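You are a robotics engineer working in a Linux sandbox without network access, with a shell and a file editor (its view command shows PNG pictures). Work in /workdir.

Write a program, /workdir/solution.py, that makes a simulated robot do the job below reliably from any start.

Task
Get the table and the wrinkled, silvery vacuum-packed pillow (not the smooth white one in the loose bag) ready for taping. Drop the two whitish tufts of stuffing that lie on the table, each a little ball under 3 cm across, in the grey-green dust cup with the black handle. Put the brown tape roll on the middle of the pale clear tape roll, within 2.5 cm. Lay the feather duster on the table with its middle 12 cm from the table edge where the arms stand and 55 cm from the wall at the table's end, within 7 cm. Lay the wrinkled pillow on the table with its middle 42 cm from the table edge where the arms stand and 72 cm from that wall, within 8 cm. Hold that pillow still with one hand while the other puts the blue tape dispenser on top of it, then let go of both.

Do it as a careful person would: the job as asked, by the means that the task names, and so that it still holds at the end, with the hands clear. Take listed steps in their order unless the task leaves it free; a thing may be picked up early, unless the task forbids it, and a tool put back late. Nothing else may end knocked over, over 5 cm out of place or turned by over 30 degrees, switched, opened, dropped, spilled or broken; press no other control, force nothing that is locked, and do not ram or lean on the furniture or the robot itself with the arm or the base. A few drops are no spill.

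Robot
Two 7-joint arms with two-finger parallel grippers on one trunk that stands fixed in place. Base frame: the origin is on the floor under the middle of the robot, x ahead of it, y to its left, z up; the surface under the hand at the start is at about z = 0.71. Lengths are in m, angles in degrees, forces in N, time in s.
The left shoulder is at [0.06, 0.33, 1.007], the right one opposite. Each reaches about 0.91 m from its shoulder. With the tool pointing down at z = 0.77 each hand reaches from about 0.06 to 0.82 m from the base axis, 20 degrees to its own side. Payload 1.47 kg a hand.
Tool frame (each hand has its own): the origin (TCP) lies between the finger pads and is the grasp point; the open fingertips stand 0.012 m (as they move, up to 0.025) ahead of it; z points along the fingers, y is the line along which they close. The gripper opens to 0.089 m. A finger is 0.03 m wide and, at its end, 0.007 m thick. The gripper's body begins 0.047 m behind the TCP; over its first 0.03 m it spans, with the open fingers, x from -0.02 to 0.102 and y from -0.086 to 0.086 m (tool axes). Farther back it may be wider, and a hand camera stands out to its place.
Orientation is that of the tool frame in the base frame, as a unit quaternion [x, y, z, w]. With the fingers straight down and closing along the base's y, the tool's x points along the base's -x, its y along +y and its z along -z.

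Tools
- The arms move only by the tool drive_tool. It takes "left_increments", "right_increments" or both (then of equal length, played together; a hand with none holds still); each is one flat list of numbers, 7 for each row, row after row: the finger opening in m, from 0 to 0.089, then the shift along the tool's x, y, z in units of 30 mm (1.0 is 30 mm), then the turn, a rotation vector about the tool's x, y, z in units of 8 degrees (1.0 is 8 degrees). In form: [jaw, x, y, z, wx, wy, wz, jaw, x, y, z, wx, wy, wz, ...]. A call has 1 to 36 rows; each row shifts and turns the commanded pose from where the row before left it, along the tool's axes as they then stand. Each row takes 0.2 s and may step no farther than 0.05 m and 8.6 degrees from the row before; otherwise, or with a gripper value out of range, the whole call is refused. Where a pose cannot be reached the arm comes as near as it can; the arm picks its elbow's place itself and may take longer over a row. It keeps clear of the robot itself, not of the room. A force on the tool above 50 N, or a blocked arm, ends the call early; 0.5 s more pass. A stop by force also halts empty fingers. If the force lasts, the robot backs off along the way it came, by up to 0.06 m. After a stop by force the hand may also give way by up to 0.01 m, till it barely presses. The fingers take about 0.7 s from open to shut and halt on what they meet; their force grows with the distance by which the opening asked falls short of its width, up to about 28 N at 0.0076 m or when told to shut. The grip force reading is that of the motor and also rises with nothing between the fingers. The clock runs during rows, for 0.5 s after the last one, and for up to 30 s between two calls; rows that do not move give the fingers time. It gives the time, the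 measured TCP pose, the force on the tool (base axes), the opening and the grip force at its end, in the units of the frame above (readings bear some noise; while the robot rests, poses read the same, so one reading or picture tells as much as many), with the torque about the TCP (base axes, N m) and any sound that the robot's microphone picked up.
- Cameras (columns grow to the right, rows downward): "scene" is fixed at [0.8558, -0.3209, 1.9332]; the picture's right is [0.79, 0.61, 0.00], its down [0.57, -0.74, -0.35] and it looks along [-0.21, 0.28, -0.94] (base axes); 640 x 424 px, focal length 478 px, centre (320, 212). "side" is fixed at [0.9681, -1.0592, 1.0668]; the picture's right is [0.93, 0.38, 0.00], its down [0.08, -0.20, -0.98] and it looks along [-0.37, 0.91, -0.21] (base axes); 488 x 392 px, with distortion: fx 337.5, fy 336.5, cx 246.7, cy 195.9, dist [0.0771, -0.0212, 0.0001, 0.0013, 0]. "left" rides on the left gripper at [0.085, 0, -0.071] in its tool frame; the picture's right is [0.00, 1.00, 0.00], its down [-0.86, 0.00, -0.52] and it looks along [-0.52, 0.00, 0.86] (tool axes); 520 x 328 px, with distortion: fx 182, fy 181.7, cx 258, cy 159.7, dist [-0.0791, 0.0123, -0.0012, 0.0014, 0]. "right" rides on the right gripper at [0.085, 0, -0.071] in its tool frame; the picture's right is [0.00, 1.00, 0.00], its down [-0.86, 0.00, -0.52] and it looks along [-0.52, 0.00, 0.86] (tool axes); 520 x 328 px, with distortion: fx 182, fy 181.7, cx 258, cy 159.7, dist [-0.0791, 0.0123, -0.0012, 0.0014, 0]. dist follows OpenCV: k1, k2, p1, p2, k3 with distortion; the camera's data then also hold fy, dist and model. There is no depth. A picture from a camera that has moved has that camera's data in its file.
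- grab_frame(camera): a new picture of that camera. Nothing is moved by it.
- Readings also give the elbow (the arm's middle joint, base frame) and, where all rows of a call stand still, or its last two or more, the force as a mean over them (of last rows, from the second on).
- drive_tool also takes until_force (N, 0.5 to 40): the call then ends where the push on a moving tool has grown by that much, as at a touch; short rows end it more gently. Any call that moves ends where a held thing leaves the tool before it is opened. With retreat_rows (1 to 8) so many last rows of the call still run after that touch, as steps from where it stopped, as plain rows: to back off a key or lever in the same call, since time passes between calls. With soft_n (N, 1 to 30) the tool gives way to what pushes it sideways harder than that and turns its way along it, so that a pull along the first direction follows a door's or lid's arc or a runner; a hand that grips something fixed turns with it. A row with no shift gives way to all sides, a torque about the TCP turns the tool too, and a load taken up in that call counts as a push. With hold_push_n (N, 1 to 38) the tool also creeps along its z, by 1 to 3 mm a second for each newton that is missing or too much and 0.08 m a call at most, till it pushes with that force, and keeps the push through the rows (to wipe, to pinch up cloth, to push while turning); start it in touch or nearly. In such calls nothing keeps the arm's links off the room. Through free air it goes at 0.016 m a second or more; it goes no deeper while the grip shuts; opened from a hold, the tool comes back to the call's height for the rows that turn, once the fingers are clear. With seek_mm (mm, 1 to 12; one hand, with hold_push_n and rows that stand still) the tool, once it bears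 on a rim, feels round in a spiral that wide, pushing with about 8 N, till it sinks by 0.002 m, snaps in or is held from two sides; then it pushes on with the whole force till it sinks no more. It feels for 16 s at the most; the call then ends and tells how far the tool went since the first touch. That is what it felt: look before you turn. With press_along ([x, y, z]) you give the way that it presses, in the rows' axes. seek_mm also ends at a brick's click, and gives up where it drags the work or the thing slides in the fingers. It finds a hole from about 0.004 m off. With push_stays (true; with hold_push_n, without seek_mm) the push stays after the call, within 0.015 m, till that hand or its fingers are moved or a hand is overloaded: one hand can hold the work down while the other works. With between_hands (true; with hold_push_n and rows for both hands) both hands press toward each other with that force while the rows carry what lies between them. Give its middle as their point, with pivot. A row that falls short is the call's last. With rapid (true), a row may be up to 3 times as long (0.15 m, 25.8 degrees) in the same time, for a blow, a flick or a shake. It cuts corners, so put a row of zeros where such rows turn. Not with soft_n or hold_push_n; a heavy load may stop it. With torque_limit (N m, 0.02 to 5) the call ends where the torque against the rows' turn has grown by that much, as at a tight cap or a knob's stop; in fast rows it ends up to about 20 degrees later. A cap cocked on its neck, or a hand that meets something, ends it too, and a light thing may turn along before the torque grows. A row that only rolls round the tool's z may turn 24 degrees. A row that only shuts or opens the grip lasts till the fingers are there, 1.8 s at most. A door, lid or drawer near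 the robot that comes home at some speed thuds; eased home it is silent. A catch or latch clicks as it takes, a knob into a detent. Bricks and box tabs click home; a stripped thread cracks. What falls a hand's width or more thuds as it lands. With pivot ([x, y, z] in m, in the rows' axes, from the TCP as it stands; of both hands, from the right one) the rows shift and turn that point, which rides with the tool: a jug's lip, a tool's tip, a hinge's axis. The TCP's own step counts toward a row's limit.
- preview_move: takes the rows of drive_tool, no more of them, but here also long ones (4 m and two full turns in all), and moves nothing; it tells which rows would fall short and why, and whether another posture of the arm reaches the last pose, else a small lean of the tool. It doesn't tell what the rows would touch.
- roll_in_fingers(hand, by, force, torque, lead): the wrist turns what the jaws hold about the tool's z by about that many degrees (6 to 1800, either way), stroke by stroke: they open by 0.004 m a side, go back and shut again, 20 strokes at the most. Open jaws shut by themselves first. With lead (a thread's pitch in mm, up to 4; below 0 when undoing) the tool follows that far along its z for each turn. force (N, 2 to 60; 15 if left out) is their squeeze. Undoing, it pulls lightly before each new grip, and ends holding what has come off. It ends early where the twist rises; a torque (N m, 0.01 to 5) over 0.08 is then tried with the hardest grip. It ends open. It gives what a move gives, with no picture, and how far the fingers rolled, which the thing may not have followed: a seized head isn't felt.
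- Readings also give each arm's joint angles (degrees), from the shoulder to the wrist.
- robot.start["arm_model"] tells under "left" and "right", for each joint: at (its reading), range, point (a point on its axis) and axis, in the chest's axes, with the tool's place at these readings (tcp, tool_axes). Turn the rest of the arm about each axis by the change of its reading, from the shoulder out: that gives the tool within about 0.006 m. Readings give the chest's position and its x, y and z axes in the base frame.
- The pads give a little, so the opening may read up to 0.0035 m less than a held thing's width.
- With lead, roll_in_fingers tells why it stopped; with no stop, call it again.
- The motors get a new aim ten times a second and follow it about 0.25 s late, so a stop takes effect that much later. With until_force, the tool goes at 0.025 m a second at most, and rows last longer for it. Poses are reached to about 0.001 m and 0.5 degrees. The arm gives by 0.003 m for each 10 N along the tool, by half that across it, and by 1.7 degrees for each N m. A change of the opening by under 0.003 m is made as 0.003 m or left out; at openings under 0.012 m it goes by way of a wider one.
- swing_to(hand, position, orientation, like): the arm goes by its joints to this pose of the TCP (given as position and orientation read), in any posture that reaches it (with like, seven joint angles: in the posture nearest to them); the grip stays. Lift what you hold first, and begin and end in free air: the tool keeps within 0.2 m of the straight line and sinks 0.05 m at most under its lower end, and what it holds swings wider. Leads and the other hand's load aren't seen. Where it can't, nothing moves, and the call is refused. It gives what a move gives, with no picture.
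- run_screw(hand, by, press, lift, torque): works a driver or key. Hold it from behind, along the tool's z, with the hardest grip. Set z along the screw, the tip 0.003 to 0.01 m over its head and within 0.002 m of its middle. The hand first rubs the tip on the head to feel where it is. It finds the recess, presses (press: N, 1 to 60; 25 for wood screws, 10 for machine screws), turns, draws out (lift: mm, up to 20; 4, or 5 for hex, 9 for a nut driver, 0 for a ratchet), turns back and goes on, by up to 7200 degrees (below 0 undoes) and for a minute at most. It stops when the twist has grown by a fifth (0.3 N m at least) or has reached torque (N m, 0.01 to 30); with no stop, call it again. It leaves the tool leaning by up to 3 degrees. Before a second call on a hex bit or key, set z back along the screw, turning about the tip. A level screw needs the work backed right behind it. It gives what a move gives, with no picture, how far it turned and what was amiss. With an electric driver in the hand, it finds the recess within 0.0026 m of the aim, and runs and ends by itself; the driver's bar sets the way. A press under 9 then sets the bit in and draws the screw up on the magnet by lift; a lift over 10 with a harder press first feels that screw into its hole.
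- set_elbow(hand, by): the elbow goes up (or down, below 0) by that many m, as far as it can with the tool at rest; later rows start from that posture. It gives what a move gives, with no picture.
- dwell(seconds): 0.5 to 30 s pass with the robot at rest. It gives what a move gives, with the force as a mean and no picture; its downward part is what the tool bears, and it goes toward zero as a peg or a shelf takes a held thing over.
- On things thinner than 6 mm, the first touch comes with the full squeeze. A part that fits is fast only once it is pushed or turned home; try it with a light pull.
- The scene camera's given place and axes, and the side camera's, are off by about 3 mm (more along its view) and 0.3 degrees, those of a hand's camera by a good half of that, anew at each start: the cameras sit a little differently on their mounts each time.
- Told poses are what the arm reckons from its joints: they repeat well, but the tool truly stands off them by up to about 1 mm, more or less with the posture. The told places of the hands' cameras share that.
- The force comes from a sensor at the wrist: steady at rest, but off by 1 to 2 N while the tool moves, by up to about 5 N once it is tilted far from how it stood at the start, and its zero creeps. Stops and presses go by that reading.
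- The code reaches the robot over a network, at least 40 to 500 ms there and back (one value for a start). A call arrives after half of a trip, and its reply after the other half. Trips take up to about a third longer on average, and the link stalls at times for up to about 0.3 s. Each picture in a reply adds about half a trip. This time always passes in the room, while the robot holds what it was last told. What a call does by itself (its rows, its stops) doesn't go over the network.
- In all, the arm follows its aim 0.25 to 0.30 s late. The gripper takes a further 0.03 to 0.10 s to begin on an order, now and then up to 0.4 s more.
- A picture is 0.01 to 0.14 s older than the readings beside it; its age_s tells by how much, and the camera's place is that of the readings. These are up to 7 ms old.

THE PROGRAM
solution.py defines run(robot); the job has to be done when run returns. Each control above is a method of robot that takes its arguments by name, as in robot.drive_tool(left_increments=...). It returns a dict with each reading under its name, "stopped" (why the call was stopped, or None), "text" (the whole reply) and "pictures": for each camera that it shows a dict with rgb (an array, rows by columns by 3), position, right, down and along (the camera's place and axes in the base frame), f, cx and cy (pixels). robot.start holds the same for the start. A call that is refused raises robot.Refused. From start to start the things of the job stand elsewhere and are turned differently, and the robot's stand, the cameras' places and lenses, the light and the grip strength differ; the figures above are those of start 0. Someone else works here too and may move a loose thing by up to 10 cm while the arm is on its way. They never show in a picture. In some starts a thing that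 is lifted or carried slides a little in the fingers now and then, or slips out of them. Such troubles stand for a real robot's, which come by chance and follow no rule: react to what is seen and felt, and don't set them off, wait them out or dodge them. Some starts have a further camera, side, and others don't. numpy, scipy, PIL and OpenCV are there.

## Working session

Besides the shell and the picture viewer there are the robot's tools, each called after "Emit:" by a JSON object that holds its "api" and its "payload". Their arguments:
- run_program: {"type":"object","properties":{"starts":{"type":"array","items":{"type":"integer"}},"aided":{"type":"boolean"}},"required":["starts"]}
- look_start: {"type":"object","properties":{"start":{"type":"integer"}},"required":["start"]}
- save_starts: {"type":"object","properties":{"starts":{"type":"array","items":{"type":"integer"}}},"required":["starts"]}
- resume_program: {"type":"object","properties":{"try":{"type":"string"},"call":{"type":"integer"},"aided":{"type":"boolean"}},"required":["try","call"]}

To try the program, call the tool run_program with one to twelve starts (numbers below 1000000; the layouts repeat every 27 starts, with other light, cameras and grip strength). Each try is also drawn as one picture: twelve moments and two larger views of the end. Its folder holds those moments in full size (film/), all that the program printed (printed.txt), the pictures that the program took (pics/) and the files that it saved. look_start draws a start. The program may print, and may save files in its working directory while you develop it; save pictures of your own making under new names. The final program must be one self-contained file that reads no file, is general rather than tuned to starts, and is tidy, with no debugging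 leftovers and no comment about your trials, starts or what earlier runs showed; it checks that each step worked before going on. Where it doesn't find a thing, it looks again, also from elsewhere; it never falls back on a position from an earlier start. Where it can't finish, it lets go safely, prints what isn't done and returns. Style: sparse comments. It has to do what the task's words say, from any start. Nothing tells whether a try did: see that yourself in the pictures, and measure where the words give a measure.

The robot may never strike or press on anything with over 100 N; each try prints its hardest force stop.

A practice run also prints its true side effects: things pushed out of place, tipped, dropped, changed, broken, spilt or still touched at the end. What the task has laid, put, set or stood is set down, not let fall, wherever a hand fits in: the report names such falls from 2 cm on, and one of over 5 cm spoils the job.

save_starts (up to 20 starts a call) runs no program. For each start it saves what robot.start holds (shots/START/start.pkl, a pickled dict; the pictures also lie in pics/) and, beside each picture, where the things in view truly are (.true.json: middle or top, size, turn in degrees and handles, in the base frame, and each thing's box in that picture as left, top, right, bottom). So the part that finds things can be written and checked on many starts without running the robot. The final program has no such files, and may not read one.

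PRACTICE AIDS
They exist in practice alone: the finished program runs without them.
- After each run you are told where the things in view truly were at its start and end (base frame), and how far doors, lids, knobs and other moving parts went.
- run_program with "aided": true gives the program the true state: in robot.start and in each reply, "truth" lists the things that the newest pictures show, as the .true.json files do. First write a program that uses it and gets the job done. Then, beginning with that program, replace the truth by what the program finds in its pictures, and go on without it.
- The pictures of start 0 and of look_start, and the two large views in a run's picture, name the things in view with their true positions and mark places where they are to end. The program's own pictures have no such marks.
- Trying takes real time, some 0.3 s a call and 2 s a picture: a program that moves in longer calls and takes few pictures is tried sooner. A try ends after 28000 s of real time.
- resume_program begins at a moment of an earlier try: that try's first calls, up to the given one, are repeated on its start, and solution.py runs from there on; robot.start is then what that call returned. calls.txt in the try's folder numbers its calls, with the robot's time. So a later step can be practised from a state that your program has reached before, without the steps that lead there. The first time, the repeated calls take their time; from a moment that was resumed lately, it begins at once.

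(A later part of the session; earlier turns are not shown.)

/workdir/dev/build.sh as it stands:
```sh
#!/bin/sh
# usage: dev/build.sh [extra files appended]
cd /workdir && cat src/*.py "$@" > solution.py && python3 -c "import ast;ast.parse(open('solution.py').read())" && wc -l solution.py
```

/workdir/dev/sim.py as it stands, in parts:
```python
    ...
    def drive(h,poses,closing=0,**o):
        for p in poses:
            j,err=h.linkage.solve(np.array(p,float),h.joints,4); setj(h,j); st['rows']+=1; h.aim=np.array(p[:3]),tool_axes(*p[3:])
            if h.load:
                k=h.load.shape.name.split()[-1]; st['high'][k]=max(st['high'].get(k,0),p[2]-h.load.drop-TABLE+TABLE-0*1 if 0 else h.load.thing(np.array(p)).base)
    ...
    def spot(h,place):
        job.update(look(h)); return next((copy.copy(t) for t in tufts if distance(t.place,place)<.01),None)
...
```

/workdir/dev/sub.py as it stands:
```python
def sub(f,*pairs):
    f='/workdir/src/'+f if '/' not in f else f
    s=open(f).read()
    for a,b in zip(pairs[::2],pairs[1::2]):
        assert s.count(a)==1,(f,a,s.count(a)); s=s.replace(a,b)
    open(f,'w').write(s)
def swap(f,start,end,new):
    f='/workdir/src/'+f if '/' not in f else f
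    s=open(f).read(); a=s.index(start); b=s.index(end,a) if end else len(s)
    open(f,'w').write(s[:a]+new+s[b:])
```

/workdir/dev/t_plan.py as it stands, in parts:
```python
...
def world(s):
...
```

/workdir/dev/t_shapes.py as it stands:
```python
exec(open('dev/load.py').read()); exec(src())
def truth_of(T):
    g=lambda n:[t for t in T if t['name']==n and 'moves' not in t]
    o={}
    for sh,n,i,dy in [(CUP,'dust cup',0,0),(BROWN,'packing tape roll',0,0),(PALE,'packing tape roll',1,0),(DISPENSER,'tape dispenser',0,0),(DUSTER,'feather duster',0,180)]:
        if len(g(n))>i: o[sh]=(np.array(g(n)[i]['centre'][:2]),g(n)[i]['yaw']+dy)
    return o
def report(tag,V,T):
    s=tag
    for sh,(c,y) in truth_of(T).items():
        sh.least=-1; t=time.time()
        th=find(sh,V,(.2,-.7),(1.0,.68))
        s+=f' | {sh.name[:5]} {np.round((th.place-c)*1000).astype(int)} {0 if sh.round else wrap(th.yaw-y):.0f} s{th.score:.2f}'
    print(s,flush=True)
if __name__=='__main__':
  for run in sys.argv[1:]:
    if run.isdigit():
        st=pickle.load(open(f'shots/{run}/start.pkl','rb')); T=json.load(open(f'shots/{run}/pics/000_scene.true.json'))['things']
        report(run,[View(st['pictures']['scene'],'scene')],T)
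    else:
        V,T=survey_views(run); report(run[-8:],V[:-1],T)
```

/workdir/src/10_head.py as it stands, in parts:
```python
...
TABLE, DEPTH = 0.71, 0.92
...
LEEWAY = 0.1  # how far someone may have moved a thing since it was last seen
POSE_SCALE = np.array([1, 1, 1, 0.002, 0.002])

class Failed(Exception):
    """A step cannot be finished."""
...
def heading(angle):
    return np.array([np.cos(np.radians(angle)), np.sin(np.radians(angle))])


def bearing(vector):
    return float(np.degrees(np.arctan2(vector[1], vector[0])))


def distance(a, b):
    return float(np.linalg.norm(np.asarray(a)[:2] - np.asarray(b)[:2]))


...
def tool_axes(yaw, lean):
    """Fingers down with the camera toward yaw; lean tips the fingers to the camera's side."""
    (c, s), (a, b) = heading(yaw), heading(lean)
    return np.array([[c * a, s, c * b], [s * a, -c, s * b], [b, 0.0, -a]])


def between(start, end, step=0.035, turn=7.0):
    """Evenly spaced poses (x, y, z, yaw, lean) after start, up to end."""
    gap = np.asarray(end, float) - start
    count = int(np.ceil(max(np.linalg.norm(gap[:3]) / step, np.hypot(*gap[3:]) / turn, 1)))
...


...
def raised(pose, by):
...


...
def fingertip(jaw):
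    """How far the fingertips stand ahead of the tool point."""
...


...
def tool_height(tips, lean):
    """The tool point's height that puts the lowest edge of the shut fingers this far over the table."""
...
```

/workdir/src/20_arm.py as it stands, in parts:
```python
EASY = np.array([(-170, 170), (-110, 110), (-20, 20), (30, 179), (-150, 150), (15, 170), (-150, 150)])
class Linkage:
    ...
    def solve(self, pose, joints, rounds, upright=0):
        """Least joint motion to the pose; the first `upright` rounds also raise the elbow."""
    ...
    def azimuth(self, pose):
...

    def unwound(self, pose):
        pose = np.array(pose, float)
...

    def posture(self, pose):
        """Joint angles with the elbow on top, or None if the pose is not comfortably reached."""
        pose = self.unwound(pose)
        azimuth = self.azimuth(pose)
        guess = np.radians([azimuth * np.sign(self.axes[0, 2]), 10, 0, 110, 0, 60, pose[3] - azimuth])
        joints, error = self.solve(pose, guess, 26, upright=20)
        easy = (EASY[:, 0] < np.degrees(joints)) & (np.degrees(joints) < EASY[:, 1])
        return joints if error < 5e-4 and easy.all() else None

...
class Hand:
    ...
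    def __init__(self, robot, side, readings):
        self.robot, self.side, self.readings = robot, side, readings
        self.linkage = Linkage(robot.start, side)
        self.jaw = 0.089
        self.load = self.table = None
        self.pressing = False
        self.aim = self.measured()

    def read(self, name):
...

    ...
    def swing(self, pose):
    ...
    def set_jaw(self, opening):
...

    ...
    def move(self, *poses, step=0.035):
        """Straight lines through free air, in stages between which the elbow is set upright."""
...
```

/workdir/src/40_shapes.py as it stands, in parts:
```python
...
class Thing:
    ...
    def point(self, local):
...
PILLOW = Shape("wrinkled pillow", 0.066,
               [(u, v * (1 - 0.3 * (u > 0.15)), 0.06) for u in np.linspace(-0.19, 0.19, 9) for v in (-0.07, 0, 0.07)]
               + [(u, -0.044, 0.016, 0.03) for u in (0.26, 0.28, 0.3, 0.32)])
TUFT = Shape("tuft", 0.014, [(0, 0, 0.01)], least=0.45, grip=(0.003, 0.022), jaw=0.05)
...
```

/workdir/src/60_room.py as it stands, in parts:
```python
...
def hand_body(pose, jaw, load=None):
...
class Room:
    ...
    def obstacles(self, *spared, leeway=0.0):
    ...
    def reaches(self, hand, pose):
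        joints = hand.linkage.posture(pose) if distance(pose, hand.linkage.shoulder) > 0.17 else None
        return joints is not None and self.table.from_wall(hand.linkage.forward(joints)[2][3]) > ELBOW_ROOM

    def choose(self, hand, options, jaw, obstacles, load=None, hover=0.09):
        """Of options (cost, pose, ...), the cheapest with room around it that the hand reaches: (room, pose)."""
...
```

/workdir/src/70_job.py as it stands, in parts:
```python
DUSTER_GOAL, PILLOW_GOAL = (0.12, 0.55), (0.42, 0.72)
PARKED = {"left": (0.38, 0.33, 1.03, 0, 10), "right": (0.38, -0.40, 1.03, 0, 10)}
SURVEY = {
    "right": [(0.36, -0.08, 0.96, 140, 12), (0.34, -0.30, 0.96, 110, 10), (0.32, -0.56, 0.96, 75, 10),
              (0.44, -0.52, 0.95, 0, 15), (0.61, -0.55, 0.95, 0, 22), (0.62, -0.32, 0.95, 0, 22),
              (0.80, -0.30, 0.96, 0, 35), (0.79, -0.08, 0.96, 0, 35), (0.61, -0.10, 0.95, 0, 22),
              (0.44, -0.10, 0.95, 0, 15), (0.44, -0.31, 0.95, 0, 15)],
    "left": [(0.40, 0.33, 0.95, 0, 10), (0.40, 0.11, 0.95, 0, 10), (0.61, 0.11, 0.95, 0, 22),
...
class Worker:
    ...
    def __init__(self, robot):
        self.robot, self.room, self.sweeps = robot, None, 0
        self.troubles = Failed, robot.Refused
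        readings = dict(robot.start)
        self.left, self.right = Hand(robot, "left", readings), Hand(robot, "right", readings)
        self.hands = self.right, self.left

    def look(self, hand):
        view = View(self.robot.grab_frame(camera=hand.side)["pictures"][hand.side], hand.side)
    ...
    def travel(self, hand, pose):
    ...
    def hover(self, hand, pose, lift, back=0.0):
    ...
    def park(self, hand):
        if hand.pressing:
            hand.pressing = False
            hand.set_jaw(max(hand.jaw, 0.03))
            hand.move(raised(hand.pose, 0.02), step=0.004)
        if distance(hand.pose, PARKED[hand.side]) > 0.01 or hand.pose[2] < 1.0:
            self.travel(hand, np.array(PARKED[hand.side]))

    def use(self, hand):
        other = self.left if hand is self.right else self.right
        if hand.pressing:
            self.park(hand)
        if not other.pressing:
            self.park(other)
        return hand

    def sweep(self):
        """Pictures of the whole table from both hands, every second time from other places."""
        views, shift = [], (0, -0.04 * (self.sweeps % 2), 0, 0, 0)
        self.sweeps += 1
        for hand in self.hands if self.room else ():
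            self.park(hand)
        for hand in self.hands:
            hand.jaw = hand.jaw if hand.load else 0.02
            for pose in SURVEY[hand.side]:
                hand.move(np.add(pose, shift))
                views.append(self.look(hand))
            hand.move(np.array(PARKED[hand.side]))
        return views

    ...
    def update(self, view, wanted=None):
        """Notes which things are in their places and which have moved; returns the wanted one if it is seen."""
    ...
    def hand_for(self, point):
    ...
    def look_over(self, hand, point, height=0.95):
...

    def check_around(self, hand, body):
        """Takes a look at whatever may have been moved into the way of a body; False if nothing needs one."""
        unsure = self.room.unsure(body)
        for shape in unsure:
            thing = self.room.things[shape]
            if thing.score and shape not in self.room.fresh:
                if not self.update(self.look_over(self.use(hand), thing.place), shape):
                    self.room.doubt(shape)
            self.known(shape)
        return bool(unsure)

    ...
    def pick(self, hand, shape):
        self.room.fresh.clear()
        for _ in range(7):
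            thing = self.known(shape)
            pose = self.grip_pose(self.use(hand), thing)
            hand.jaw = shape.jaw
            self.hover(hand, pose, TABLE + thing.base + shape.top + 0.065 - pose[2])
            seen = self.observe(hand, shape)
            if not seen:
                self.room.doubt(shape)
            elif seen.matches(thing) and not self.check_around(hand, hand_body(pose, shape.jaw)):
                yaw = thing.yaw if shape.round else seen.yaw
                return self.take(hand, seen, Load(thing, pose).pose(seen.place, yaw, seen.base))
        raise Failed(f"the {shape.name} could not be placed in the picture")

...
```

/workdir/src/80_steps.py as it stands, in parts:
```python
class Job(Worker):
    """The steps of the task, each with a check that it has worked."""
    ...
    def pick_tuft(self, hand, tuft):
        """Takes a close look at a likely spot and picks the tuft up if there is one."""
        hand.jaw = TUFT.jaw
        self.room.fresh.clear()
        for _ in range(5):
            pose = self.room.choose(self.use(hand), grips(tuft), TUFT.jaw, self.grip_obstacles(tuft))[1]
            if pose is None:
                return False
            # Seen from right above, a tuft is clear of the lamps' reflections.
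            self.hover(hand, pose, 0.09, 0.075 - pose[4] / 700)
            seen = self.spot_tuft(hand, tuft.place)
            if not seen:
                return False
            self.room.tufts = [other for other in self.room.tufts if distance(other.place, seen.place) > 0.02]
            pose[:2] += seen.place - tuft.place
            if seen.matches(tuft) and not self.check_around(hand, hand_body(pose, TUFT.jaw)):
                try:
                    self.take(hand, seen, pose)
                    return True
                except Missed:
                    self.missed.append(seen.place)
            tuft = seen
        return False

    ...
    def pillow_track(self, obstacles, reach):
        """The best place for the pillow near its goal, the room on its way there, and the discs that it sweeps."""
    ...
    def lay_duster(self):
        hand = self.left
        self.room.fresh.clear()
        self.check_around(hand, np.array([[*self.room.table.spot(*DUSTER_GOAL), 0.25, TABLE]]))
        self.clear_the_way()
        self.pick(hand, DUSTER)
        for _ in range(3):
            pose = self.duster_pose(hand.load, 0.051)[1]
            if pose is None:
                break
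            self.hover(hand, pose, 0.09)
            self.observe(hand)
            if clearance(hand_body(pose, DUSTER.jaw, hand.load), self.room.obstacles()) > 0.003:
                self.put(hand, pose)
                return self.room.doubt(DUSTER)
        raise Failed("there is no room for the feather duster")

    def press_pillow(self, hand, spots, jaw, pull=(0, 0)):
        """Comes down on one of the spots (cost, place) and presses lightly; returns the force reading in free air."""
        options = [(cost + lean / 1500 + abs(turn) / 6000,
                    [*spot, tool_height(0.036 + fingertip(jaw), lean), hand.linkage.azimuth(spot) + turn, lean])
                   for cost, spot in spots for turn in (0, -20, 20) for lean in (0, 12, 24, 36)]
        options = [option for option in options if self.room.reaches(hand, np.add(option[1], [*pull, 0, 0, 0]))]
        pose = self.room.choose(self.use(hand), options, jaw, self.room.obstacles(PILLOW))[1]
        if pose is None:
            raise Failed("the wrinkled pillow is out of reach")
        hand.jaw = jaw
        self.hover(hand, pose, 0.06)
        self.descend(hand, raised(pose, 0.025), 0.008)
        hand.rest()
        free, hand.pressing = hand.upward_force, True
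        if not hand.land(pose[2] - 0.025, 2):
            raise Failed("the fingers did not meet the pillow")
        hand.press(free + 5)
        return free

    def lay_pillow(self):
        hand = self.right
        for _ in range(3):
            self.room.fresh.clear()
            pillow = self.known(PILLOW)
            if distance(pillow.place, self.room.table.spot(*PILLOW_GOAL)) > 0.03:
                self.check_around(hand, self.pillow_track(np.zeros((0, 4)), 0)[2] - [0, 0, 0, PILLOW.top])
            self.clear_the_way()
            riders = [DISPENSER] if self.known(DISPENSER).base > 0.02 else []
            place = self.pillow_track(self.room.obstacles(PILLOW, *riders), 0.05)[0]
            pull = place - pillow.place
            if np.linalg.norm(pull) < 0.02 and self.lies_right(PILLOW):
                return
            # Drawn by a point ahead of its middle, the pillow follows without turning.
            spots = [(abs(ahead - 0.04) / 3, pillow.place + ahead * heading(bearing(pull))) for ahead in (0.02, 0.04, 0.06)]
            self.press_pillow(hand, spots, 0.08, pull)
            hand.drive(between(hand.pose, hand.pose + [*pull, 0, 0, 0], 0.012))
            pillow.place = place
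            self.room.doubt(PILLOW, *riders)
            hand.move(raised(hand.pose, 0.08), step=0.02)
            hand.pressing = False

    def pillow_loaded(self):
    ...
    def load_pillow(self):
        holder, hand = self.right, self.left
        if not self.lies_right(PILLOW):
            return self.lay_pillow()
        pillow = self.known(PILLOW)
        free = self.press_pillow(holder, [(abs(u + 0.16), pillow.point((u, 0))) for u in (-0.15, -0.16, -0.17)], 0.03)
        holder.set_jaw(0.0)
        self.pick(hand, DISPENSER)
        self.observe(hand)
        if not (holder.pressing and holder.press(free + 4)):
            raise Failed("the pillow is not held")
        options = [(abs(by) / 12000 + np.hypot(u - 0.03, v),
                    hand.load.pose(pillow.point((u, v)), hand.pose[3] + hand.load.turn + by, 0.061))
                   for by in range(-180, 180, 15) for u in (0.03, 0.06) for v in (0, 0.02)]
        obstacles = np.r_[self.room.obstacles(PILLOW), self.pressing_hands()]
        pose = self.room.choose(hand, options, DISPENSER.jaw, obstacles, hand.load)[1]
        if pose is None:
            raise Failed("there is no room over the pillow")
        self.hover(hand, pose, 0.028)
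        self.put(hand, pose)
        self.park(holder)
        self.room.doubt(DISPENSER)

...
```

```bash
cd /workdir && cat > /tmp/e8.py <<'E'


def run(robot):
    job = Job(robot)
    for hand in job.hands:
        hand.set_jaw(0.02)
        print(hand.side, hand.swing(np.array(PARKED[hand.side])))
    def preview(hand, poses):
        rows, aim = [], hand.aim
        for pose in poses:
            pose = np.array(pose)
            (position, axes), goal = aim, tool_axes(*pose[3:])
            turn = np.degrees(Rotation.from_matrix(axes.T @ goal).as_rotvec())
            rows += [0.02, *(axes.T @ (pose[:3] - position) / 0.03), *(turn / 8)]
            aim = pose[:3], goal
        return robot.preview_move(**{f"{hand.side}_increments": list(map(float, rows))})
    first = True
    for hand, s in ((job.left, -1), (job.right, 1)):
        other = job.right if hand is job.left else job.left
        for r in (0.25, 0.35, 0.5, 0.65):
            for z in (0.74, 0.85, 0.95):
                az = s * np.arange(0, 85, 5.0)
                sh = hand.linkage.shoulder[:2]
                poses = [[*(sh + r * heading(a)), z, a, 5] for a in az]
                rep = preview(hand, poses)
                t = rep['text']
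                print(hand.side, r, z, t[:420] if first else t[:200]); first = False
E
dev/build.sh /tmp/e8.py
```

```text
1580 solution.py
```

Emit:
{"api": "run_program", "payload": {"starts": [0], "aided": true}}

```text
start 0: the program ran to its end; ended at 17 s after 28 calls; force stops 0; side effects: none; picture: runs/020_start0/film.png
truly, at the start (base frame, m): stuffing tuft middle [0.405, -0.268, 0.715], turned 31.0 degrees; dust cup middle [0.353, -0.454, 0.771], turned 63.0 degrees; stuffing tuft middle [0.658, -0.406, 0.715], turned -114.0 degrees; packing tape roll middle [0.55, 0.468, 0.734], turned 0.0 degrees; packing tape roll middle [0.322, 0.398, 0.734], turned -9.0 degrees; feather duster middle [0.93, 0.386, 0.727], turned -170.0 degrees; packing table back strip top [0.315, -0.25, 0.71], turned 90.0 degrees; vacuum-packed pillow middle [0.82, -0.059, 0.74]; packing table middle [0.64, -0.207, 0.355], turned 90.0 degrees; tape dispenser middle [0.38, 0.118, 0.74], turned 42.0 degrees; packing tape roll middle [0.403, 0.095, 0.74], turned to 0.0 degrees (shut 0.0, open 360.0); tape brake middle [0.377, 0.066, 0.74], turned to -0.0 degrees (shut 0.0, open 2.0); shipping label middle [0.5, 0.14, 0.71], turned -98.0 degrees
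truly, at the end (base frame, m): stuffing tuft middle [0.405, -0.268, 0.715], turned 31.0 degrees; dust cup middle [0.353, -0.454, 0.771], turned 63.0 degrees; stuffing tuft middle [0.658, -0.406, 0.715], turned -114.0 degrees; packing tape roll middle [0.55, 0.468, 0.734], turned 0.0 degrees; packing tape roll middle [0.322, 0.398, 0.734], turned -9.0 degrees; feather duster middle [0.93, 0.386, 0.727], turned -170.0 degrees; packing table back strip top [0.315, -0.25, 0.71], turned 90.0 degrees; vacuum-packed pillow middle [0.82, -0.059, 0.74]; packing table middle [0.64, -0.207, 0.355], turned 90.0 degrees; tape dispenser middle [0.38, 0.118, 0.74], turned 42.0 degrees; packing tape roll middle [0.403, 0.095, 0.74], turned to 0.0 degrees (shut 0.0, open 360.0); shipping label middle [0.5, 0.14, 0.71], turned -98.0 degrees; tape brake middle [0.377, 0.066, 0.74], turned to -0.0 degrees (shut 0.0, open 2.0)
truly, parts that move: packing tape roll turns from 0 (shut) to 360 (open) degrees: 0 at the start, 0 to 0 on the way, 0 at the end; tape brake turns from 0 (shut) to 2 (open) degrees: -0 at the start, -0 to -0 on the way, -0 at the end
 short: row 15, 16, 17 (row 15: the arm would meet the robot's body; short by 0.011 m and 2.0 degrees; no clear posture reaches the last pose from here)
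left 0.35 0.85 every row is in reach
left 0.35 0.95 every row is in reach
left 0.5 0.74 left hand would fall short: row 17 (row 17: the arm would meet the robot's body; short by 0.045 m and 5.0 degrees; no clear posture reaches the last pose from here)
left 0.5 0.85 every row is in reach
left 0.5 0.95 every row is in reach
left 0.65 0.74 left hand would fall short: row 17 (row 17: the arm would meet the robot's body; short by 0.032 m and 2.0 degrees; no clear posture reaches the last pose from here)
left 0.65 0.85 left hand would fall short: row 17 (row 17: the arm would meet the other arm; short by 0.019 m and 2.0 degrees; no clear posture reaches the last pose from here; it does with the tool turned by [-12.0
left 0.65 0.95 left hand would fall short: row 17 (row 17: the arm would meet the other arm; short by 0.021 m and 2.0 degrees; no clear posture reaches the last pose from here; it does with the tool turned by [-5.0,
right 0.25 0.74 right hand would fall short: row 13, 14, 15, 16, 17 (row 13: the arm would meet the robot's body; short by 0.004 m and 1.0 degrees; no clear posture reaches the last pose from here)
right 0.25 0.85 every row is in reach
right 0.25 0.95 every row is in reach
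right 0.35 0.74 right hand would fall short: row 15, 16, 17 (row 15: the arm would meet the robot's body; short by 0.01 m and 2.0 degrees; no clear posture reaches the last pose from here)
right 0.35 0.85 every row is in reach
right 0.35 0.95 every row is in reach
right 0.5 0.74 right hand would fall short: row 17 (row 17: the arm would meet the robot's body; short by 0.044 m and 5.0 degrees; no clear posture reaches the last pose from here)
right 0.5 0.85 every row is in reach
right 0.5 0.95 every row is in reach
right 0.65 0.74 right hand would fall short: row 17 (row 17: the arm would meet the robot's body; short by 0.031 m and 3.0 degrees; no clear posture reaches the last pose from here)
right 0.65 0.85 right hand would fall short: row 17 (row 17: the arm would meet the other arm; short by 0.007 m and 1.0 degrees; no clear posture reaches the last pose from here; it does with the tool turned by [3.0,
right 0.65 0.95 right hand would fall short: row 15, 16, 17 (row 15: the arm would meet the other arm; short by 0.037 m and 3.0 degrees; no clear posture reaches the last pose from here; it does with the tool turned
```

```bash
cd /workdir && cat > /tmp/t1.py <<'E'
exec(open("dev/t_plan.py").read().split("\nif __name__")[0])
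np.set_printoptions(suppress=True,precision=3,linewidth=200)
E0=EASY.copy(); EASY[:,0]=-400; EASY[:,1]=400
for s in (0,13,21):
  job,tufts,wall=world(s)
  for h in job.hands:
    print(s,h.side,'start',h.pose,np.degrees(h.joints))
    for p in [raised(SURVEY[h.side][0],.06)]+SURVEY[h.side][:3]:
        j=h.linkage.posture(np.array(p,float)); print('  ',p,None if j is None else np.degrees(j))
E
python3 /tmp/t1.py
```

```text
0 right start [  0.365  -0.141   1.091 180.     -0.115] [  58.9  -25.1  -21.   119.    -8.7   84.5 -139.5]
   [  0.36  -0.08   1.02 140.    12.  ] None
   (0.36, -0.08, 0.96, 140, 12) None
   (0.34, -0.3, 0.96, 110, 10) None
   (0.32, -0.56, 0.96, 75, 10) None
0 left start [   0.397    0.238    1.078 -179.656    0.001] [  49.6  -28.9  -26.2  122.7  -12.2   83.7 -152.1]
   [ 0.4   0.33  1.01  0.   10.  ] [  0.032 -35.454   0.    144.111  -0.003  61.345   0.011]
   (0.4, 0.33, 0.95, 0, 10) [  0.032 -32.662   0.    152.299  -0.004  50.366   0.011]
   (0.4, 0.11, 0.95, 0, 10) [ 35.371 -17.051   0.167 139.684  -7.566  49.45   40.036]
   (0.61, 0.11, 0.95, 0, 22) [ 24.206  11.488  -0.264 112.677 -14.723  36.48   34.308]
13 right start [  0.381  -0.089   1.06  180.      0.   ] [  45.1  -15.3   -7.2  117.5   -1.9   77.7 -141.4]
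   [  0.36  -0.08   1.02 140.    12.  ] None
   (0.36, -0.08, 0.96, 140, 12) None
   (0.34, -0.3, 0.96, 110, 10) None
   (0.32, -0.56, 0.96, 75, 10) None
13 left start [   0.354    0.165    1.12  -180.      -0.   ] [  62.1  -29.4  -23.4  116.4  -11.1   90.9 -138.8]
   [ 0.4   0.33  1.01  0.   10.  ] [ -0.044 -35.379  -0.001 144.103   0.016  61.278  -0.04 ]
   (0.4, 0.33, 0.95, 0, 10) [ -0.043 -32.562  -0.001 152.277   0.016  50.287  -0.042]
   (0.4, 0.11, 0.95, 0, 10) [ 35.281 -17.01    0.166 139.694  -7.55   49.392  39.977]
   (0.61, 0.11, 0.95, 0, 22) [ 24.136  11.538  -0.265 112.658 -14.699  36.442  34.264]
21 right start [  0.32   -0.021   1.143 180.      0.   ] [  44.5  -12.7    4.5  101.4    1.    91.3 -131. ]
   [  0.36  -0.08   1.02 140.    12.  ] None
   (0.36, -0.08, 0.96, 140, 12) None
   (0.34, -0.3, 0.96, 110, 10) None
   (0.32, -0.56, 0.96, 75, 10) None
21 left start [   0.32     0.225    1.147 -179.656    0.344] [  63.3  -40.6  -23.9  117.6  -15.3  100.2 -137.8]
   [ 0.4   0.33  1.01  0.   10.  ] [  0.039 -35.349   0.    144.055   0.001  61.281   0.007]
   (0.4, 0.33, 0.95, 0, 10) [  0.04  -32.538  -0.    152.23    0.001  50.295   0.008]
   (0.4, 0.11, 0.95, 0, 10) [ 35.335 -16.976   0.166 139.63   -7.557  49.409  39.989]
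   (0.61, 0.11, 0.95, 0, 22) [ 24.191  11.563  -0.266 112.588 -14.704  36.475  34.269]
```

```bash
cd /workdir && cat > /tmp/t1.py <<'E'
exec(open("dev/t_plan.py").read().split("\nif __name__")[0])
np.set_printoptions(suppress=True,precision=3,linewidth=200)
job,tufts,wall=world(0)
for h in job.hands:
    k=h.linkage; print(h.side,k.axes[0],np.degrees(k.zero))
    for p in [(0.36, -0.08, 0.96, 140, 12),(0.34, -0.3, 0.96, 110, 10),(0.32, -0.56, 0.96, 75, 10),(0.4,-.3,.8,90,0),(0.4,-.3,.8,-90,0),(0.4,-.3,.8,60,0),(0.4,-.3,.8,120,12)]:
        p=np.array(p,float)
        if h.side=='left': p[1]+=.66
        pose=k.unwound(p); az=k.azimuth(pose)
        guess = np.radians([az * np.sign(k.axes[0, 2]), 10, 0, 110, 0, 60, pose[3] - az])
        j,e=k.solve(pose,guess,26,upright=20); print(p,np.degrees(j),e, k.posture(p) is not None)
E
python3 /tmp/t1.py
```

```text
right [0. 0. 1.] [  58.88  -25.06  -21.03  119.02   -8.73   84.5  -139.53]
[  0.36  -0.08   0.96 140.    12.  ] [ 15.826 -12.741  16.669 130.847  16.523  65.995 173.854] 0.37218409207551556 False
[  0.34  -0.3    0.96 110.    10.  ] [-56.085 -50.107  43.189 146.184  38.524  85.405 173.854] 0.23528679972012026 False
[ 0.32 -0.56  0.96 75.   10.  ] [-78.342 -21.882  28.371 136.289  19.285  70.549 173.854] 0.2731101086365228 False
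[ 0.4 -0.3  0.8 90.   0. ] [  5.032  -5.309  -0.002 155.021   0.006  30.283 -84.955] 2.7194799110210365e-16 True
[  0.4  -0.3   0.8 -90.    0. ] [  18.818   -5.44   -14.156  154.798   -2.635   30.498 -173.854] 0.46760782040201737 False
[ 0.4 -0.3  0.8 60.   0. ] [  5.032  -5.313  -0.    155.026   0.007  30.283 -54.954] 4.611102534756203e-16 True
[  0.4  -0.3   0.8 120.   12. ] [ -2.158  -1.624   2.514 149.537  16.718  39.277 173.854] 0.27690648882513846 False
left [ 0.  0. -1.] [  49.59  -28.86  -26.19  122.66  -12.16   83.68 -152.06]
[  0.36   0.58   0.96 140.    12.  ] [-33.775 -12.162   0.156 130.95  -12.662  65.182 112.086] 5.978733960281817e-16 True
[  0.34   0.36   0.96 110.    10.  ] [  0.763 -35.111   0.321 149.061  -9.743  69.938 114.657] 2.830524433501838e-16 True
[ 0.32  0.1   0.96 75.   10.  ] [ 46.621 -19.2     0.17  136.821  -9.108  67.939 125.593] 2.2887833992611187e-16 True
[ 0.4   0.36  0.8  90.    0.  ] [ -5.036  -5.265   0.    154.966  -0.004  30.302  84.944] 9.155133597044475e-16 True
[  0.4    0.36   0.8  -90.     0.  ] [ -5.015  -5.287   0.    154.99   -0.001  30.3   -95.037] 6.955527313080394e-16 True
[ 0.4   0.36  0.8  60.    0.  ] [ -5.029  -5.261   0.    154.961  -0.004  30.302  54.951] 0.0 True
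[  0.4    0.36   0.8  120.    12.  ] [ -0.396  -1.594   0.039 149.499 -16.586  39.285 133.149] 7.195067539997724e-16 True
```

```bash
cd /workdir && python3 - <<'E'
exec(open('dev/sub.py').read())
sub('20_arm.py',"""        azimuth = self.azimuth(pose)
        guess = np.radians([azimuth * np.sign(self.axes[0, 2]), 10, 0, 110, 0, 60, pose[3] - azimuth])
""","""        swing, roll = np.sign([self.axes[0, 2], -self.axes[6] @ self.tool[:, 2]])
        azimuth = self.azimuth(pose)
        guess = np.radians([swing * azimuth, 10, 0, 110, 0, 60, roll * (pose[3] - azimuth)])
""")
E
cat > /tmp/t1.py <<'E'
exec(open("dev/t_plan.py").read().split("\nif __name__")[0])
np.set_printoptions(suppress=True,precision=1,linewidth=200)
job,tufts,wall=world(0)
for h in job.hands:
    k=h.linkage; print(h.side,k.axes[6]@k.tool[:,2])
    for p in [raised(SURVEY[h.side][0],.06)]+SURVEY[h.side]:
        j=k.posture(np.array(p,float)); print(p, None if j is None else np.degrees(j))
    # coverage
    n=0;ok=0
    for r in (.22,.3,.45,.6,.7):
        row=''
        for tw in range(-140,141,20):
            row+=str(sum(k.posture(np.array([*(k.shoulder[:2]+r*heading(10)),.75,10+tw,l])) is not None for l in (-20,-10,0,12,24,36)))
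        print(r,row)
E
python3 /tmp/t1.py
```

```text
right 0.9999999999998437
[  0.4  -0.1   1.  140.   12. ] [  33.4  -14.5   -0.2  123.3   11.9   75.  -110.2]
(0.36, -0.08, 0.96, 140, 12) [  33.8  -12.2   -0.2  131.    12.7   65.2 -112.1]
(0.34, -0.3, 0.96, 110, 10) [  -0.8  -35.2   -0.3  149.1    9.7   70.  -114.7]
(0.32, -0.56, 0.96, 75, 10) [ -46.7  -19.2   -0.2  136.9    9.1   67.9 -125.6]
(0.44, -0.52, 0.95, 0, 15) [-29.2 -16.2  -0.2 140.8  10.7  42.8 -36.5]
(0.61, -0.55, 0.95, 0, 22) [-24.2  11.4   0.3 112.8  14.7  36.5 -34.3]
(0.62, -0.32, 0.95, 0, 22) [  1.1   4.7  -0.  122.3  -0.8  31.    1.7]
(0.8, -0.3, 0.96, 0, 35) [ 2.6 32.5 -0.2 87.9 -3.2 24.6  5. ]
(0.79, -0.08, 0.96, 0, 35) [ 21.8  40.7  -1.1  73.4 -20.1  34.5  34.6]
(0.61, -0.1, 0.95, 0, 22) [ 25.2  12.2  -0.3 111.7 -15.1  37.   35.5]
(0.44, -0.1, 0.95, 0, 15) [ 34.2 -12.    0.2 136.5 -12.2  43.6  42.3]
(0.44, -0.31, 0.95, 0, 15) [  3.3 -27.    0.1 150.2  -1.3  41.8   4.2]
0.22 134543333345431
0.3 135543333345531
0.45 256666434666652
0.6 466666444666664
0.7 334654333456433
left -0.9999999999273658
[ 0.4  0.3  1.   0.  10. ] [  0.  -35.5   0.  144.1  -0.   61.3   0. ]
(0.4, 0.33, 0.95, 0, 10) [  0.  -32.7   0.  152.3  -0.   50.4   0. ]
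(0.4, 0.11, 0.95, 0, 10) [ 35.4 -17.1   0.2 139.7  -7.6  49.4  40. ]
(0.61, 0.11, 0.95, 0, 22) [ 24.2  11.5  -0.3 112.7 -14.7  36.5  34.3]
(0.8, 0.12, 0.96, 0, 35) [ 18.2  39.7  -1.   75.3 -17.6  32.6  29.8]
(0.83, 0.33, 0.98, 0, 35) [ 0.  37.9 -0.  75.9 -0.  31.2  0. ]
(0.62, 0.33, 0.96, 0, 22) [  0.    4.   -0.  121.4  -0.   32.6   0. ]
0.22 134543333345431
0.3 135543333345531
0.45 256666434666652
0.6 466666444666664
0.7 334654333456433
```

```bash
cd /workdir && python3 - <<'E'
exec(open('dev/sub.py').read())
sub('70_job.py','''PARKED = {"left": (0.38, 0.33, 1.03, 0, 10), "right": (0.38, -0.40, 1.03, 0, 10)}
''','',
'''        self.hands = self.right, self.left
''','''        self.hands = self.right, self.left
        self.left.other, self.right.other = self.hands
''',
'''        if distance(hand.pose, PARKED[hand.side]) > 0.01 or hand.pose[2] < 1.0:
            self.travel(hand, np.array(PARKED[hand.side]))
''','''        if distance(hand.pose, hand.parked) > 0.01 or hand.pose[2] < 1.0:
            self.travel(hand, hand.parked)
''',
'''        other = self.left if hand is self.right else self.right
        if hand.pressing:
            self.park(hand)
        if not other.pressing:
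            self.park(other)
''','''        if hand.pressing:
            self.park(hand)
        if not hand.other.pressing:
            self.park(hand.other)
''',
'hand.move(np.array(PARKED[hand.side]))','hand.move(hand.parked)',
'''    def check_around(self, hand, body):
        """Takes a look at whatever may have been moved into the way of a body; False if nothing needs one."""
        unsure = self.room.unsure(body)
        for shape in unsure:
            thing = self.room.things[shape]
            if thing.score and shape not in self.room.fresh:
                if not self.update(self.look_over(self.use(hand), thing.place), shape):
''','''    def check_around(self, body, hand=None):
        """Takes a look at whatever may have been moved into the way of a body; False if nothing needs one."""
        unsure = self.room.unsure(body)
        for shape in unsure:
            thing = self.room.things[shape]
            if thing.score and shape not in self.room.fresh:
                view = self.look_over(self.use(hand) if hand else self.hand_for(thing.place), thing.place)
                if not self.update(view, shape):
''',
'self.check_around(hand, hand_body(pose, shape.jaw))','self.check_around(hand_body(pose, shape.jaw), hand)')
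sub('80_steps.py','self.check_around(hand, hand_body(pose, TUFT.jaw))','self.check_around(hand_body(pose, TUFT.jaw), hand)',
'self.check_around(hand, np.array([[*self.room.table.spot(*DUSTER_GOAL), 0.25, TABLE]]))','self.check_around(np.array([[*self.room.table.spot(*DUSTER_GOAL), 0.25, TABLE]]))',
'self.check_around(hand, self.pillow_track(','self.check_around(self.pillow_track(',
'jaw, self.room.obstacles(PILLOW))[1]','jaw, self.room.obstacles(PILLOW), hover=0.05)[1]',
'self.hover(hand, pose, 0.06)','self.hover(hand, pose, 0.05)')
sub('10_head.py','''POSE_SCALE =''','''PARKED = {"left": (0.38, 0.33, 1.03, 0, 10), "right": (0.38, -0.40, 1.03, 0, 10)}
POSE_SCALE =''')
sub('20_arm.py','''        self.jaw = 0.089
        self.load = self.table = None
''','''        self.jaw, self.parked = 0.089, np.array(PARKED[side])
        self.load = self.table = self.other = None
''')
sub('60_room.py','''        joints = hand.linkage.posture(pose) if distance(pose, hand.linkage.shoulder) > 0.17 else None
''','''        if distance(pose, hand.linkage.shoulder) < 0.17 or distance(pose, hand.other.parked) < 0.23:
            return False
        joints = hand.linkage.posture(pose)
''')
E
(python3 dev/sim.py 0 14 > /tmp/s1.txt 2>&1 &  python3 dev/sim.py 14 27 > /tmp/s2.txt 2>&1; wait); cat /tmp/s1.txt /tmp/s2.txt | cut -c1-400
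```

```text
1 w0.70 UNDONE ['pillow', 'dispenser'] elbow 0.250  ['lay_pillow: the wrinkled pillow is out of reach']
2 w0.70 UNDONE ['pillow', 'dispenser'] elbow 0.254  ['lay_pillow: the wrinkled pillow is out of reach']
3 w0.70 UNDONE ['pillow', 'dispenser'] elbow 0.250  ['lay_pillow: the wrinkled pillow is out of reach']
6 w0.70 UNDONE ['pillow', 'dispenser'] elbow 0.250  ['lay_pillow: the wrinkled pillow is out of reach']
11 w0.70 UNDONE ['pillow', 'dispenser'] elbow 0.250  ['lay_pillow: the wrinkled pillow is out of reach']
12 w0.70 UNDONE ['pillow', 'dispenser'] elbow 0.262  ['lay_pillow: the wrinkled pillow is out of reach']
elbow 0.166 swings 43.0 looks 69.0 {'tuft': array([0.17, 0.17]), 'roll': array([0.085, 0.091]), 'dispenser': array([0.121, 0.127]), 'duster': array([0.121, 0.148])}
14 w0.70 UNDONE ['pillow', 'dispenser'] elbow 0.256  ['lay_pillow: the wrinkled pillow is out of reach']
16 w0.70 UNDONE ['pillow', 'dispenser'] elbow 0.250  ['lay_pillow: the wrinkled pillow is out of reach']
20 w0.70 UNDONE ['pillow', 'dispenser'] elbow 0.260  ['lay_pillow: the wrinkled pillow is out of reach']
22 w0.70 UNDONE ['pillow', 'dispenser'] elbow 0.261  ['lay_pillow: the wrinkled pillow is out of reach']
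25 w0.70 UNDONE ['pillow', 'dispenser'] elbow 0.263  ['lay_pillow: the wrinkled pillow is out of reach']
elbow 0.161 swings 54.0 looks 66.0 {'tuft': array([0.17, 0.17]), 'roll': array([0.085, 0.091]), 'duster': array([0.121, 0.121])}
```

```bash
cd /workdir && cat > /tmp/t1.py <<'E'
exec(open("dev/t_plan.py").read().split("\nif __name__")[0])
np.set_printoptions(suppress=True,precision=1,linewidth=200)
job,tufts,wall=world(1)
h=job.right;k=h.linkage
for r in (.72,.76,.79,.82,.85,.88):
  for lean in (12,24,36,44,52):
    o=f'{r} {lean} '
    for dz in (0,.05):
        pose=np.array([*(k.shoulder[:2]+r*heading(27)),tool_height(.052,lean)+dz,27,lean])
        j,e=k.solve(pose,np.radians([27,10,0,110,0,60,0]),26,upright=20); o+=f'{np.degrees(j)[[1,3,5]]} {e:.3f} {k.posture(pose) is not None}  '
    print(o)
E
python3 /tmp/t1.py
```

```text
0.72 12 [53.2 70.3 44.5] 0.000 True  [49.1 69.  49.9] 0.000 True  
0.72 24 [46.9 87.  22.1] 0.000 True  [41.8 86.9 27.3] 0.000 True  
0.72 36 [45.5 97.6  0.9] 0.000 False  [39.4 98.5  6. ] 0.000 False  
0.72 44 [ 46.9 101.8 -12.7] 0.000 False  [ 40.1 103.6  -7.8] 0.000 False  
0.72 52 [ 49.9 103.9 -25.8] 0.000 False  [ 42.6 106.6 -21.2] 0.000 False  
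0.76 12 [65.9 47.1 55. ] 0.000 True  [62.7 44.7 60.6] 0.000 True  
0.76 24 [55.1 72.  28.9] 0.000 True  [50.3 71.8 33.8] 0.000 True  
0.76 36 [52.1 84.9  6.9] 0.000 False  [46.4 86.  11.6] 0.000 False  
0.76 44 [52.8 90.  -6.8] 0.000 False  [46.4 91.9 -2.3] 0.000 False  
0.76 52 [ 55.2  92.6 -19.8] 0.000 False  [ 48.3  95.4 -15.7] 0.000 False  
0.79 12 [85.5 11.  71.5] 0.016 False  [82.6  8.4 76.8] 0.018 False  
0.79 24 [63.2 57.  35.8] 0.000 True  [58.7 56.7 40.5] 0.000 True  
0.79 36 [58.  73.7 12.3] 0.000 False  [52.5 74.9 16.6] 0.000 True  
0.79 44 [58.  79.8 -1.7] 0.000 False  [51.8 81.9  2.3] 0.000 False  
0.79 52 [ 59.9  82.8 -14.8] 0.000 False  [ 53.1  85.9 -11.1] 0.000 False  
0.82 12 [86.  10.  71.7] 0.045 False  [83.2  7.7 76.7] 0.047 False  
0.82 24 [80.9 24.3 50.8] 0.004 False  [83.6 11.2 61.1] 0.002 False  
0.82 36 [65.6 59.4 19. ] 0.000 True  [60.1 61.  23. ] 0.000 True  
0.82 44 [64.3 67.4  4.3] 0.000 False  [58.2 69.9  7.9] 0.000 False  
0.82 52 [65.6 71.4 -9. ] 0.000 False  [58.8 74.9 -5.8] 0.000 False  
0.85 12 [86.3  9.3 72.3] 0.076 False  [83.6  7.1 76.7] 0.076 False  
0.85 24 [87.8 11.3 56.7] 0.032 False  [84.9  9.  62. ] 0.032 False  
0.85 36 [79.6 33.1 31.3] 0.000 True  [72.8 37.5 33.7] 0.000 True  
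0.85 44 [73.2 50.3 12.5] 0.000 False  [66.7 54.  15.3] 0.000 True  
0.85 52 [73.2 56.5 -1.6] 0.000 False  [66.  61.1  0.8] 0.000 False  
0.88 12 [86.4  8.6 73.1] 0.107 False  [83.7  6.9 76.8] 0.106 False  
0.88 24 [88.1 10.4 57.5] 0.062 False  [85.3  8.2 62.3] 0.062 False  
0.88 36 [89.1 15.2 39.7] 0.029 False  [87.4 10.4 46.1] 0.025 False  
0.88 44 [86.9 24.3 24.7] 0.017 False  [83.6 22.5 29.9] 0.013 False  
0.88 52 [88.  28.2 11.7] 0.002 False  [78.2 38.2 11.6] 0.000 False  
```

```bash
cd /workdir && python3 - <<'E'
exec(open('dev/sub.py').read())
swap('80_steps.py','    def press_pillow(','        self.hover(hand, pose, 0.05)','''    def pressing_pose(self, hands, spots, jaw):
        """The first of the hands that reaches one of the spots (cost, place) on the pillow, and its pose there."""
        for hand in hands:
            options = [(cost + lean / 1500 + abs(turn) / 6000,
                        [*spot, tool_height(0.036 + fingertip(jaw), lean), hand.linkage.azimuth(spot) + turn, lean])
                       for cost, spot in spots for turn in (0, -20, 20) for lean in (0, 12, 24, 30, 36, 42)]
            pose = self.room.choose(hand, options, jaw, self.room.obstacles(PILLOW), hover=0.05)[1]
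            if pose is not None:
                return hand, pose
        raise Failed("the wrinkled pillow is out of reach")

    def press_pillow(self, hand, pose, jaw):
        """Comes down on the pillow and presses lightly; returns the force reading in free air."""
        self.use(hand).jaw = jaw
''')
sub('80_steps.py','''    def lay_pillow(self):
        hand = self.right
''','''    def lay_pillow(self):
''',
'''            spots = [(abs(ahead - 0.04) / 3, pillow.place + ahead * heading(bearing(pull))) for ahead in (0.02, 0.04, 0.06)]
            self.press_pillow(hand, spots, 0.08, pull)
            hand.drive(between(hand.pose, hand.pose + [*pull, 0, 0, 0], 0.012))
''','''            spots = [(abs(ahead - 0.04) / 3, pillow.place + ahead * heading(bearing(pull)))
                     for ahead in (0.02, 0.04, 0.06, 0.075)]
            hand, pose = self.pressing_pose(self.hands, spots, 0.08)
            self.press_pillow(hand, pose, 0.08)
            lean = min(pose[4], 12)
            change = [*pull, tool_height(0, lean) - tool_height(0, pose[4]), 0, lean - pose[4]]
            hand.drive(between(hand.pose, hand.pose + change, 0.012))
''',
'''        free = self.press_pillow(holder, [(abs(u + 0.16), pillow.point((u, 0))) for u in (-0.15, -0.16, -0.17)], 0.03)
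''','''        spots = [(abs(u + 0.16), pillow.point((u, 0))) for u in (-0.15, -0.16, -0.17)]
        free = self.press_pillow(*self.pressing_pose([holder], spots, 0.03), 0.03)
''')
E
(python3 dev/sim.py 0 14 > /tmp/s1.txt 2>&1 &  python3 dev/sim.py 14 27 > /tmp/s2.txt 2>&1; wait); cat /tmp/s1.txt /tmp/s2.txt | cut -c1-400
```

```text
elbow 0.166 swings 30.0 looks 40.0 {'tuft': array([0.17, 0.17]), 'roll': array([0.085, 0.091]), 'dispenser': array([0.121, 0.127]), 'duster': array([0.121, 0.148])}
elbow 0.161 swings 37.0 looks 41.0 {'tuft': array([0.17, 0.17]), 'roll': array([0.085, 0.091]), 'duster': array([0.121, 0.121]), 'dispenser': array([0.121, 0.124])}
```

```bash
cd /workdir && (python3 dev/sim.py 27 62 > /tmp/s1.txt 2>&1 &  python3 dev/sim.py 62 97 > /tmp/s2.txt 2>&1; wait); cat /tmp/s1.txt /tmp/s2.txt | cut -c1-400
```

```text
52 w0.70  [] elbow 0.242  ['duster>[0.98 0.51]', 'tuft>[ 0.39 -0.12]', 'lay_duster: there is no room for the feather duster', 'noswing l lay_duster [ 0.77  0.43  0.84 22.52 36.  ]']
elbow 0.150 swings 32.0 looks 40.0 {'tuft': array([0.17, 0.17]), 'roll': array([0.085, 0.091]), 'dispenser': array([0.121, 0.127]), 'duster': array([0.121, 0.148])}
85 w0.60 UNDONE ['duster', 'pillow', 'dispenser'] elbow 0.233  ['duster>[0.96 0.45]', 'cup>[ 0.29 -0.46]', 'lay_duster: there is no room to take the feather duster', 'lay_pillow: there is no room to take the feather duster']
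87 w0.70 UNDONE ['duster', 'pillow', 'dispenser'] elbow 0.289  ['tuft>[ 0.53 -0.49]', 'duster>[0.96 0.55]', 'lay_duster: there is no room to take the feather duster', 'lay_pillow: there is no room to take the feather duster']
89 w0.60  [] elbow 0.167  ['duster>[0.96 0.44]', 'tuft>[ 0.62 -0.33]', 'noswing l lay_duster [ 0.75  0.39  0.8  -6.3  28.  ]']
92 w0.70  [] elbow 0.250  ['dispenser>[0.57 0.36]', 'duster>[0.98 0.49]', 'lay_duster: there is no room for the feather duster', 'noswing l lay_duster [ 0.78  0.4   0.84 24.06 36.  ]']
elbow 0.165 swings 34.0 looks 46.0 {'tuft': array([0.17, 0.17]), 'roll': array([0.085, 0.091]), 'duster': array([0.121, 0.175]), 'dispenser': array([0.121, 0.125])}
```

```bash
cd /workdir && dev/build.sh dev/trace.py
```

```text
1645 solution.py
```

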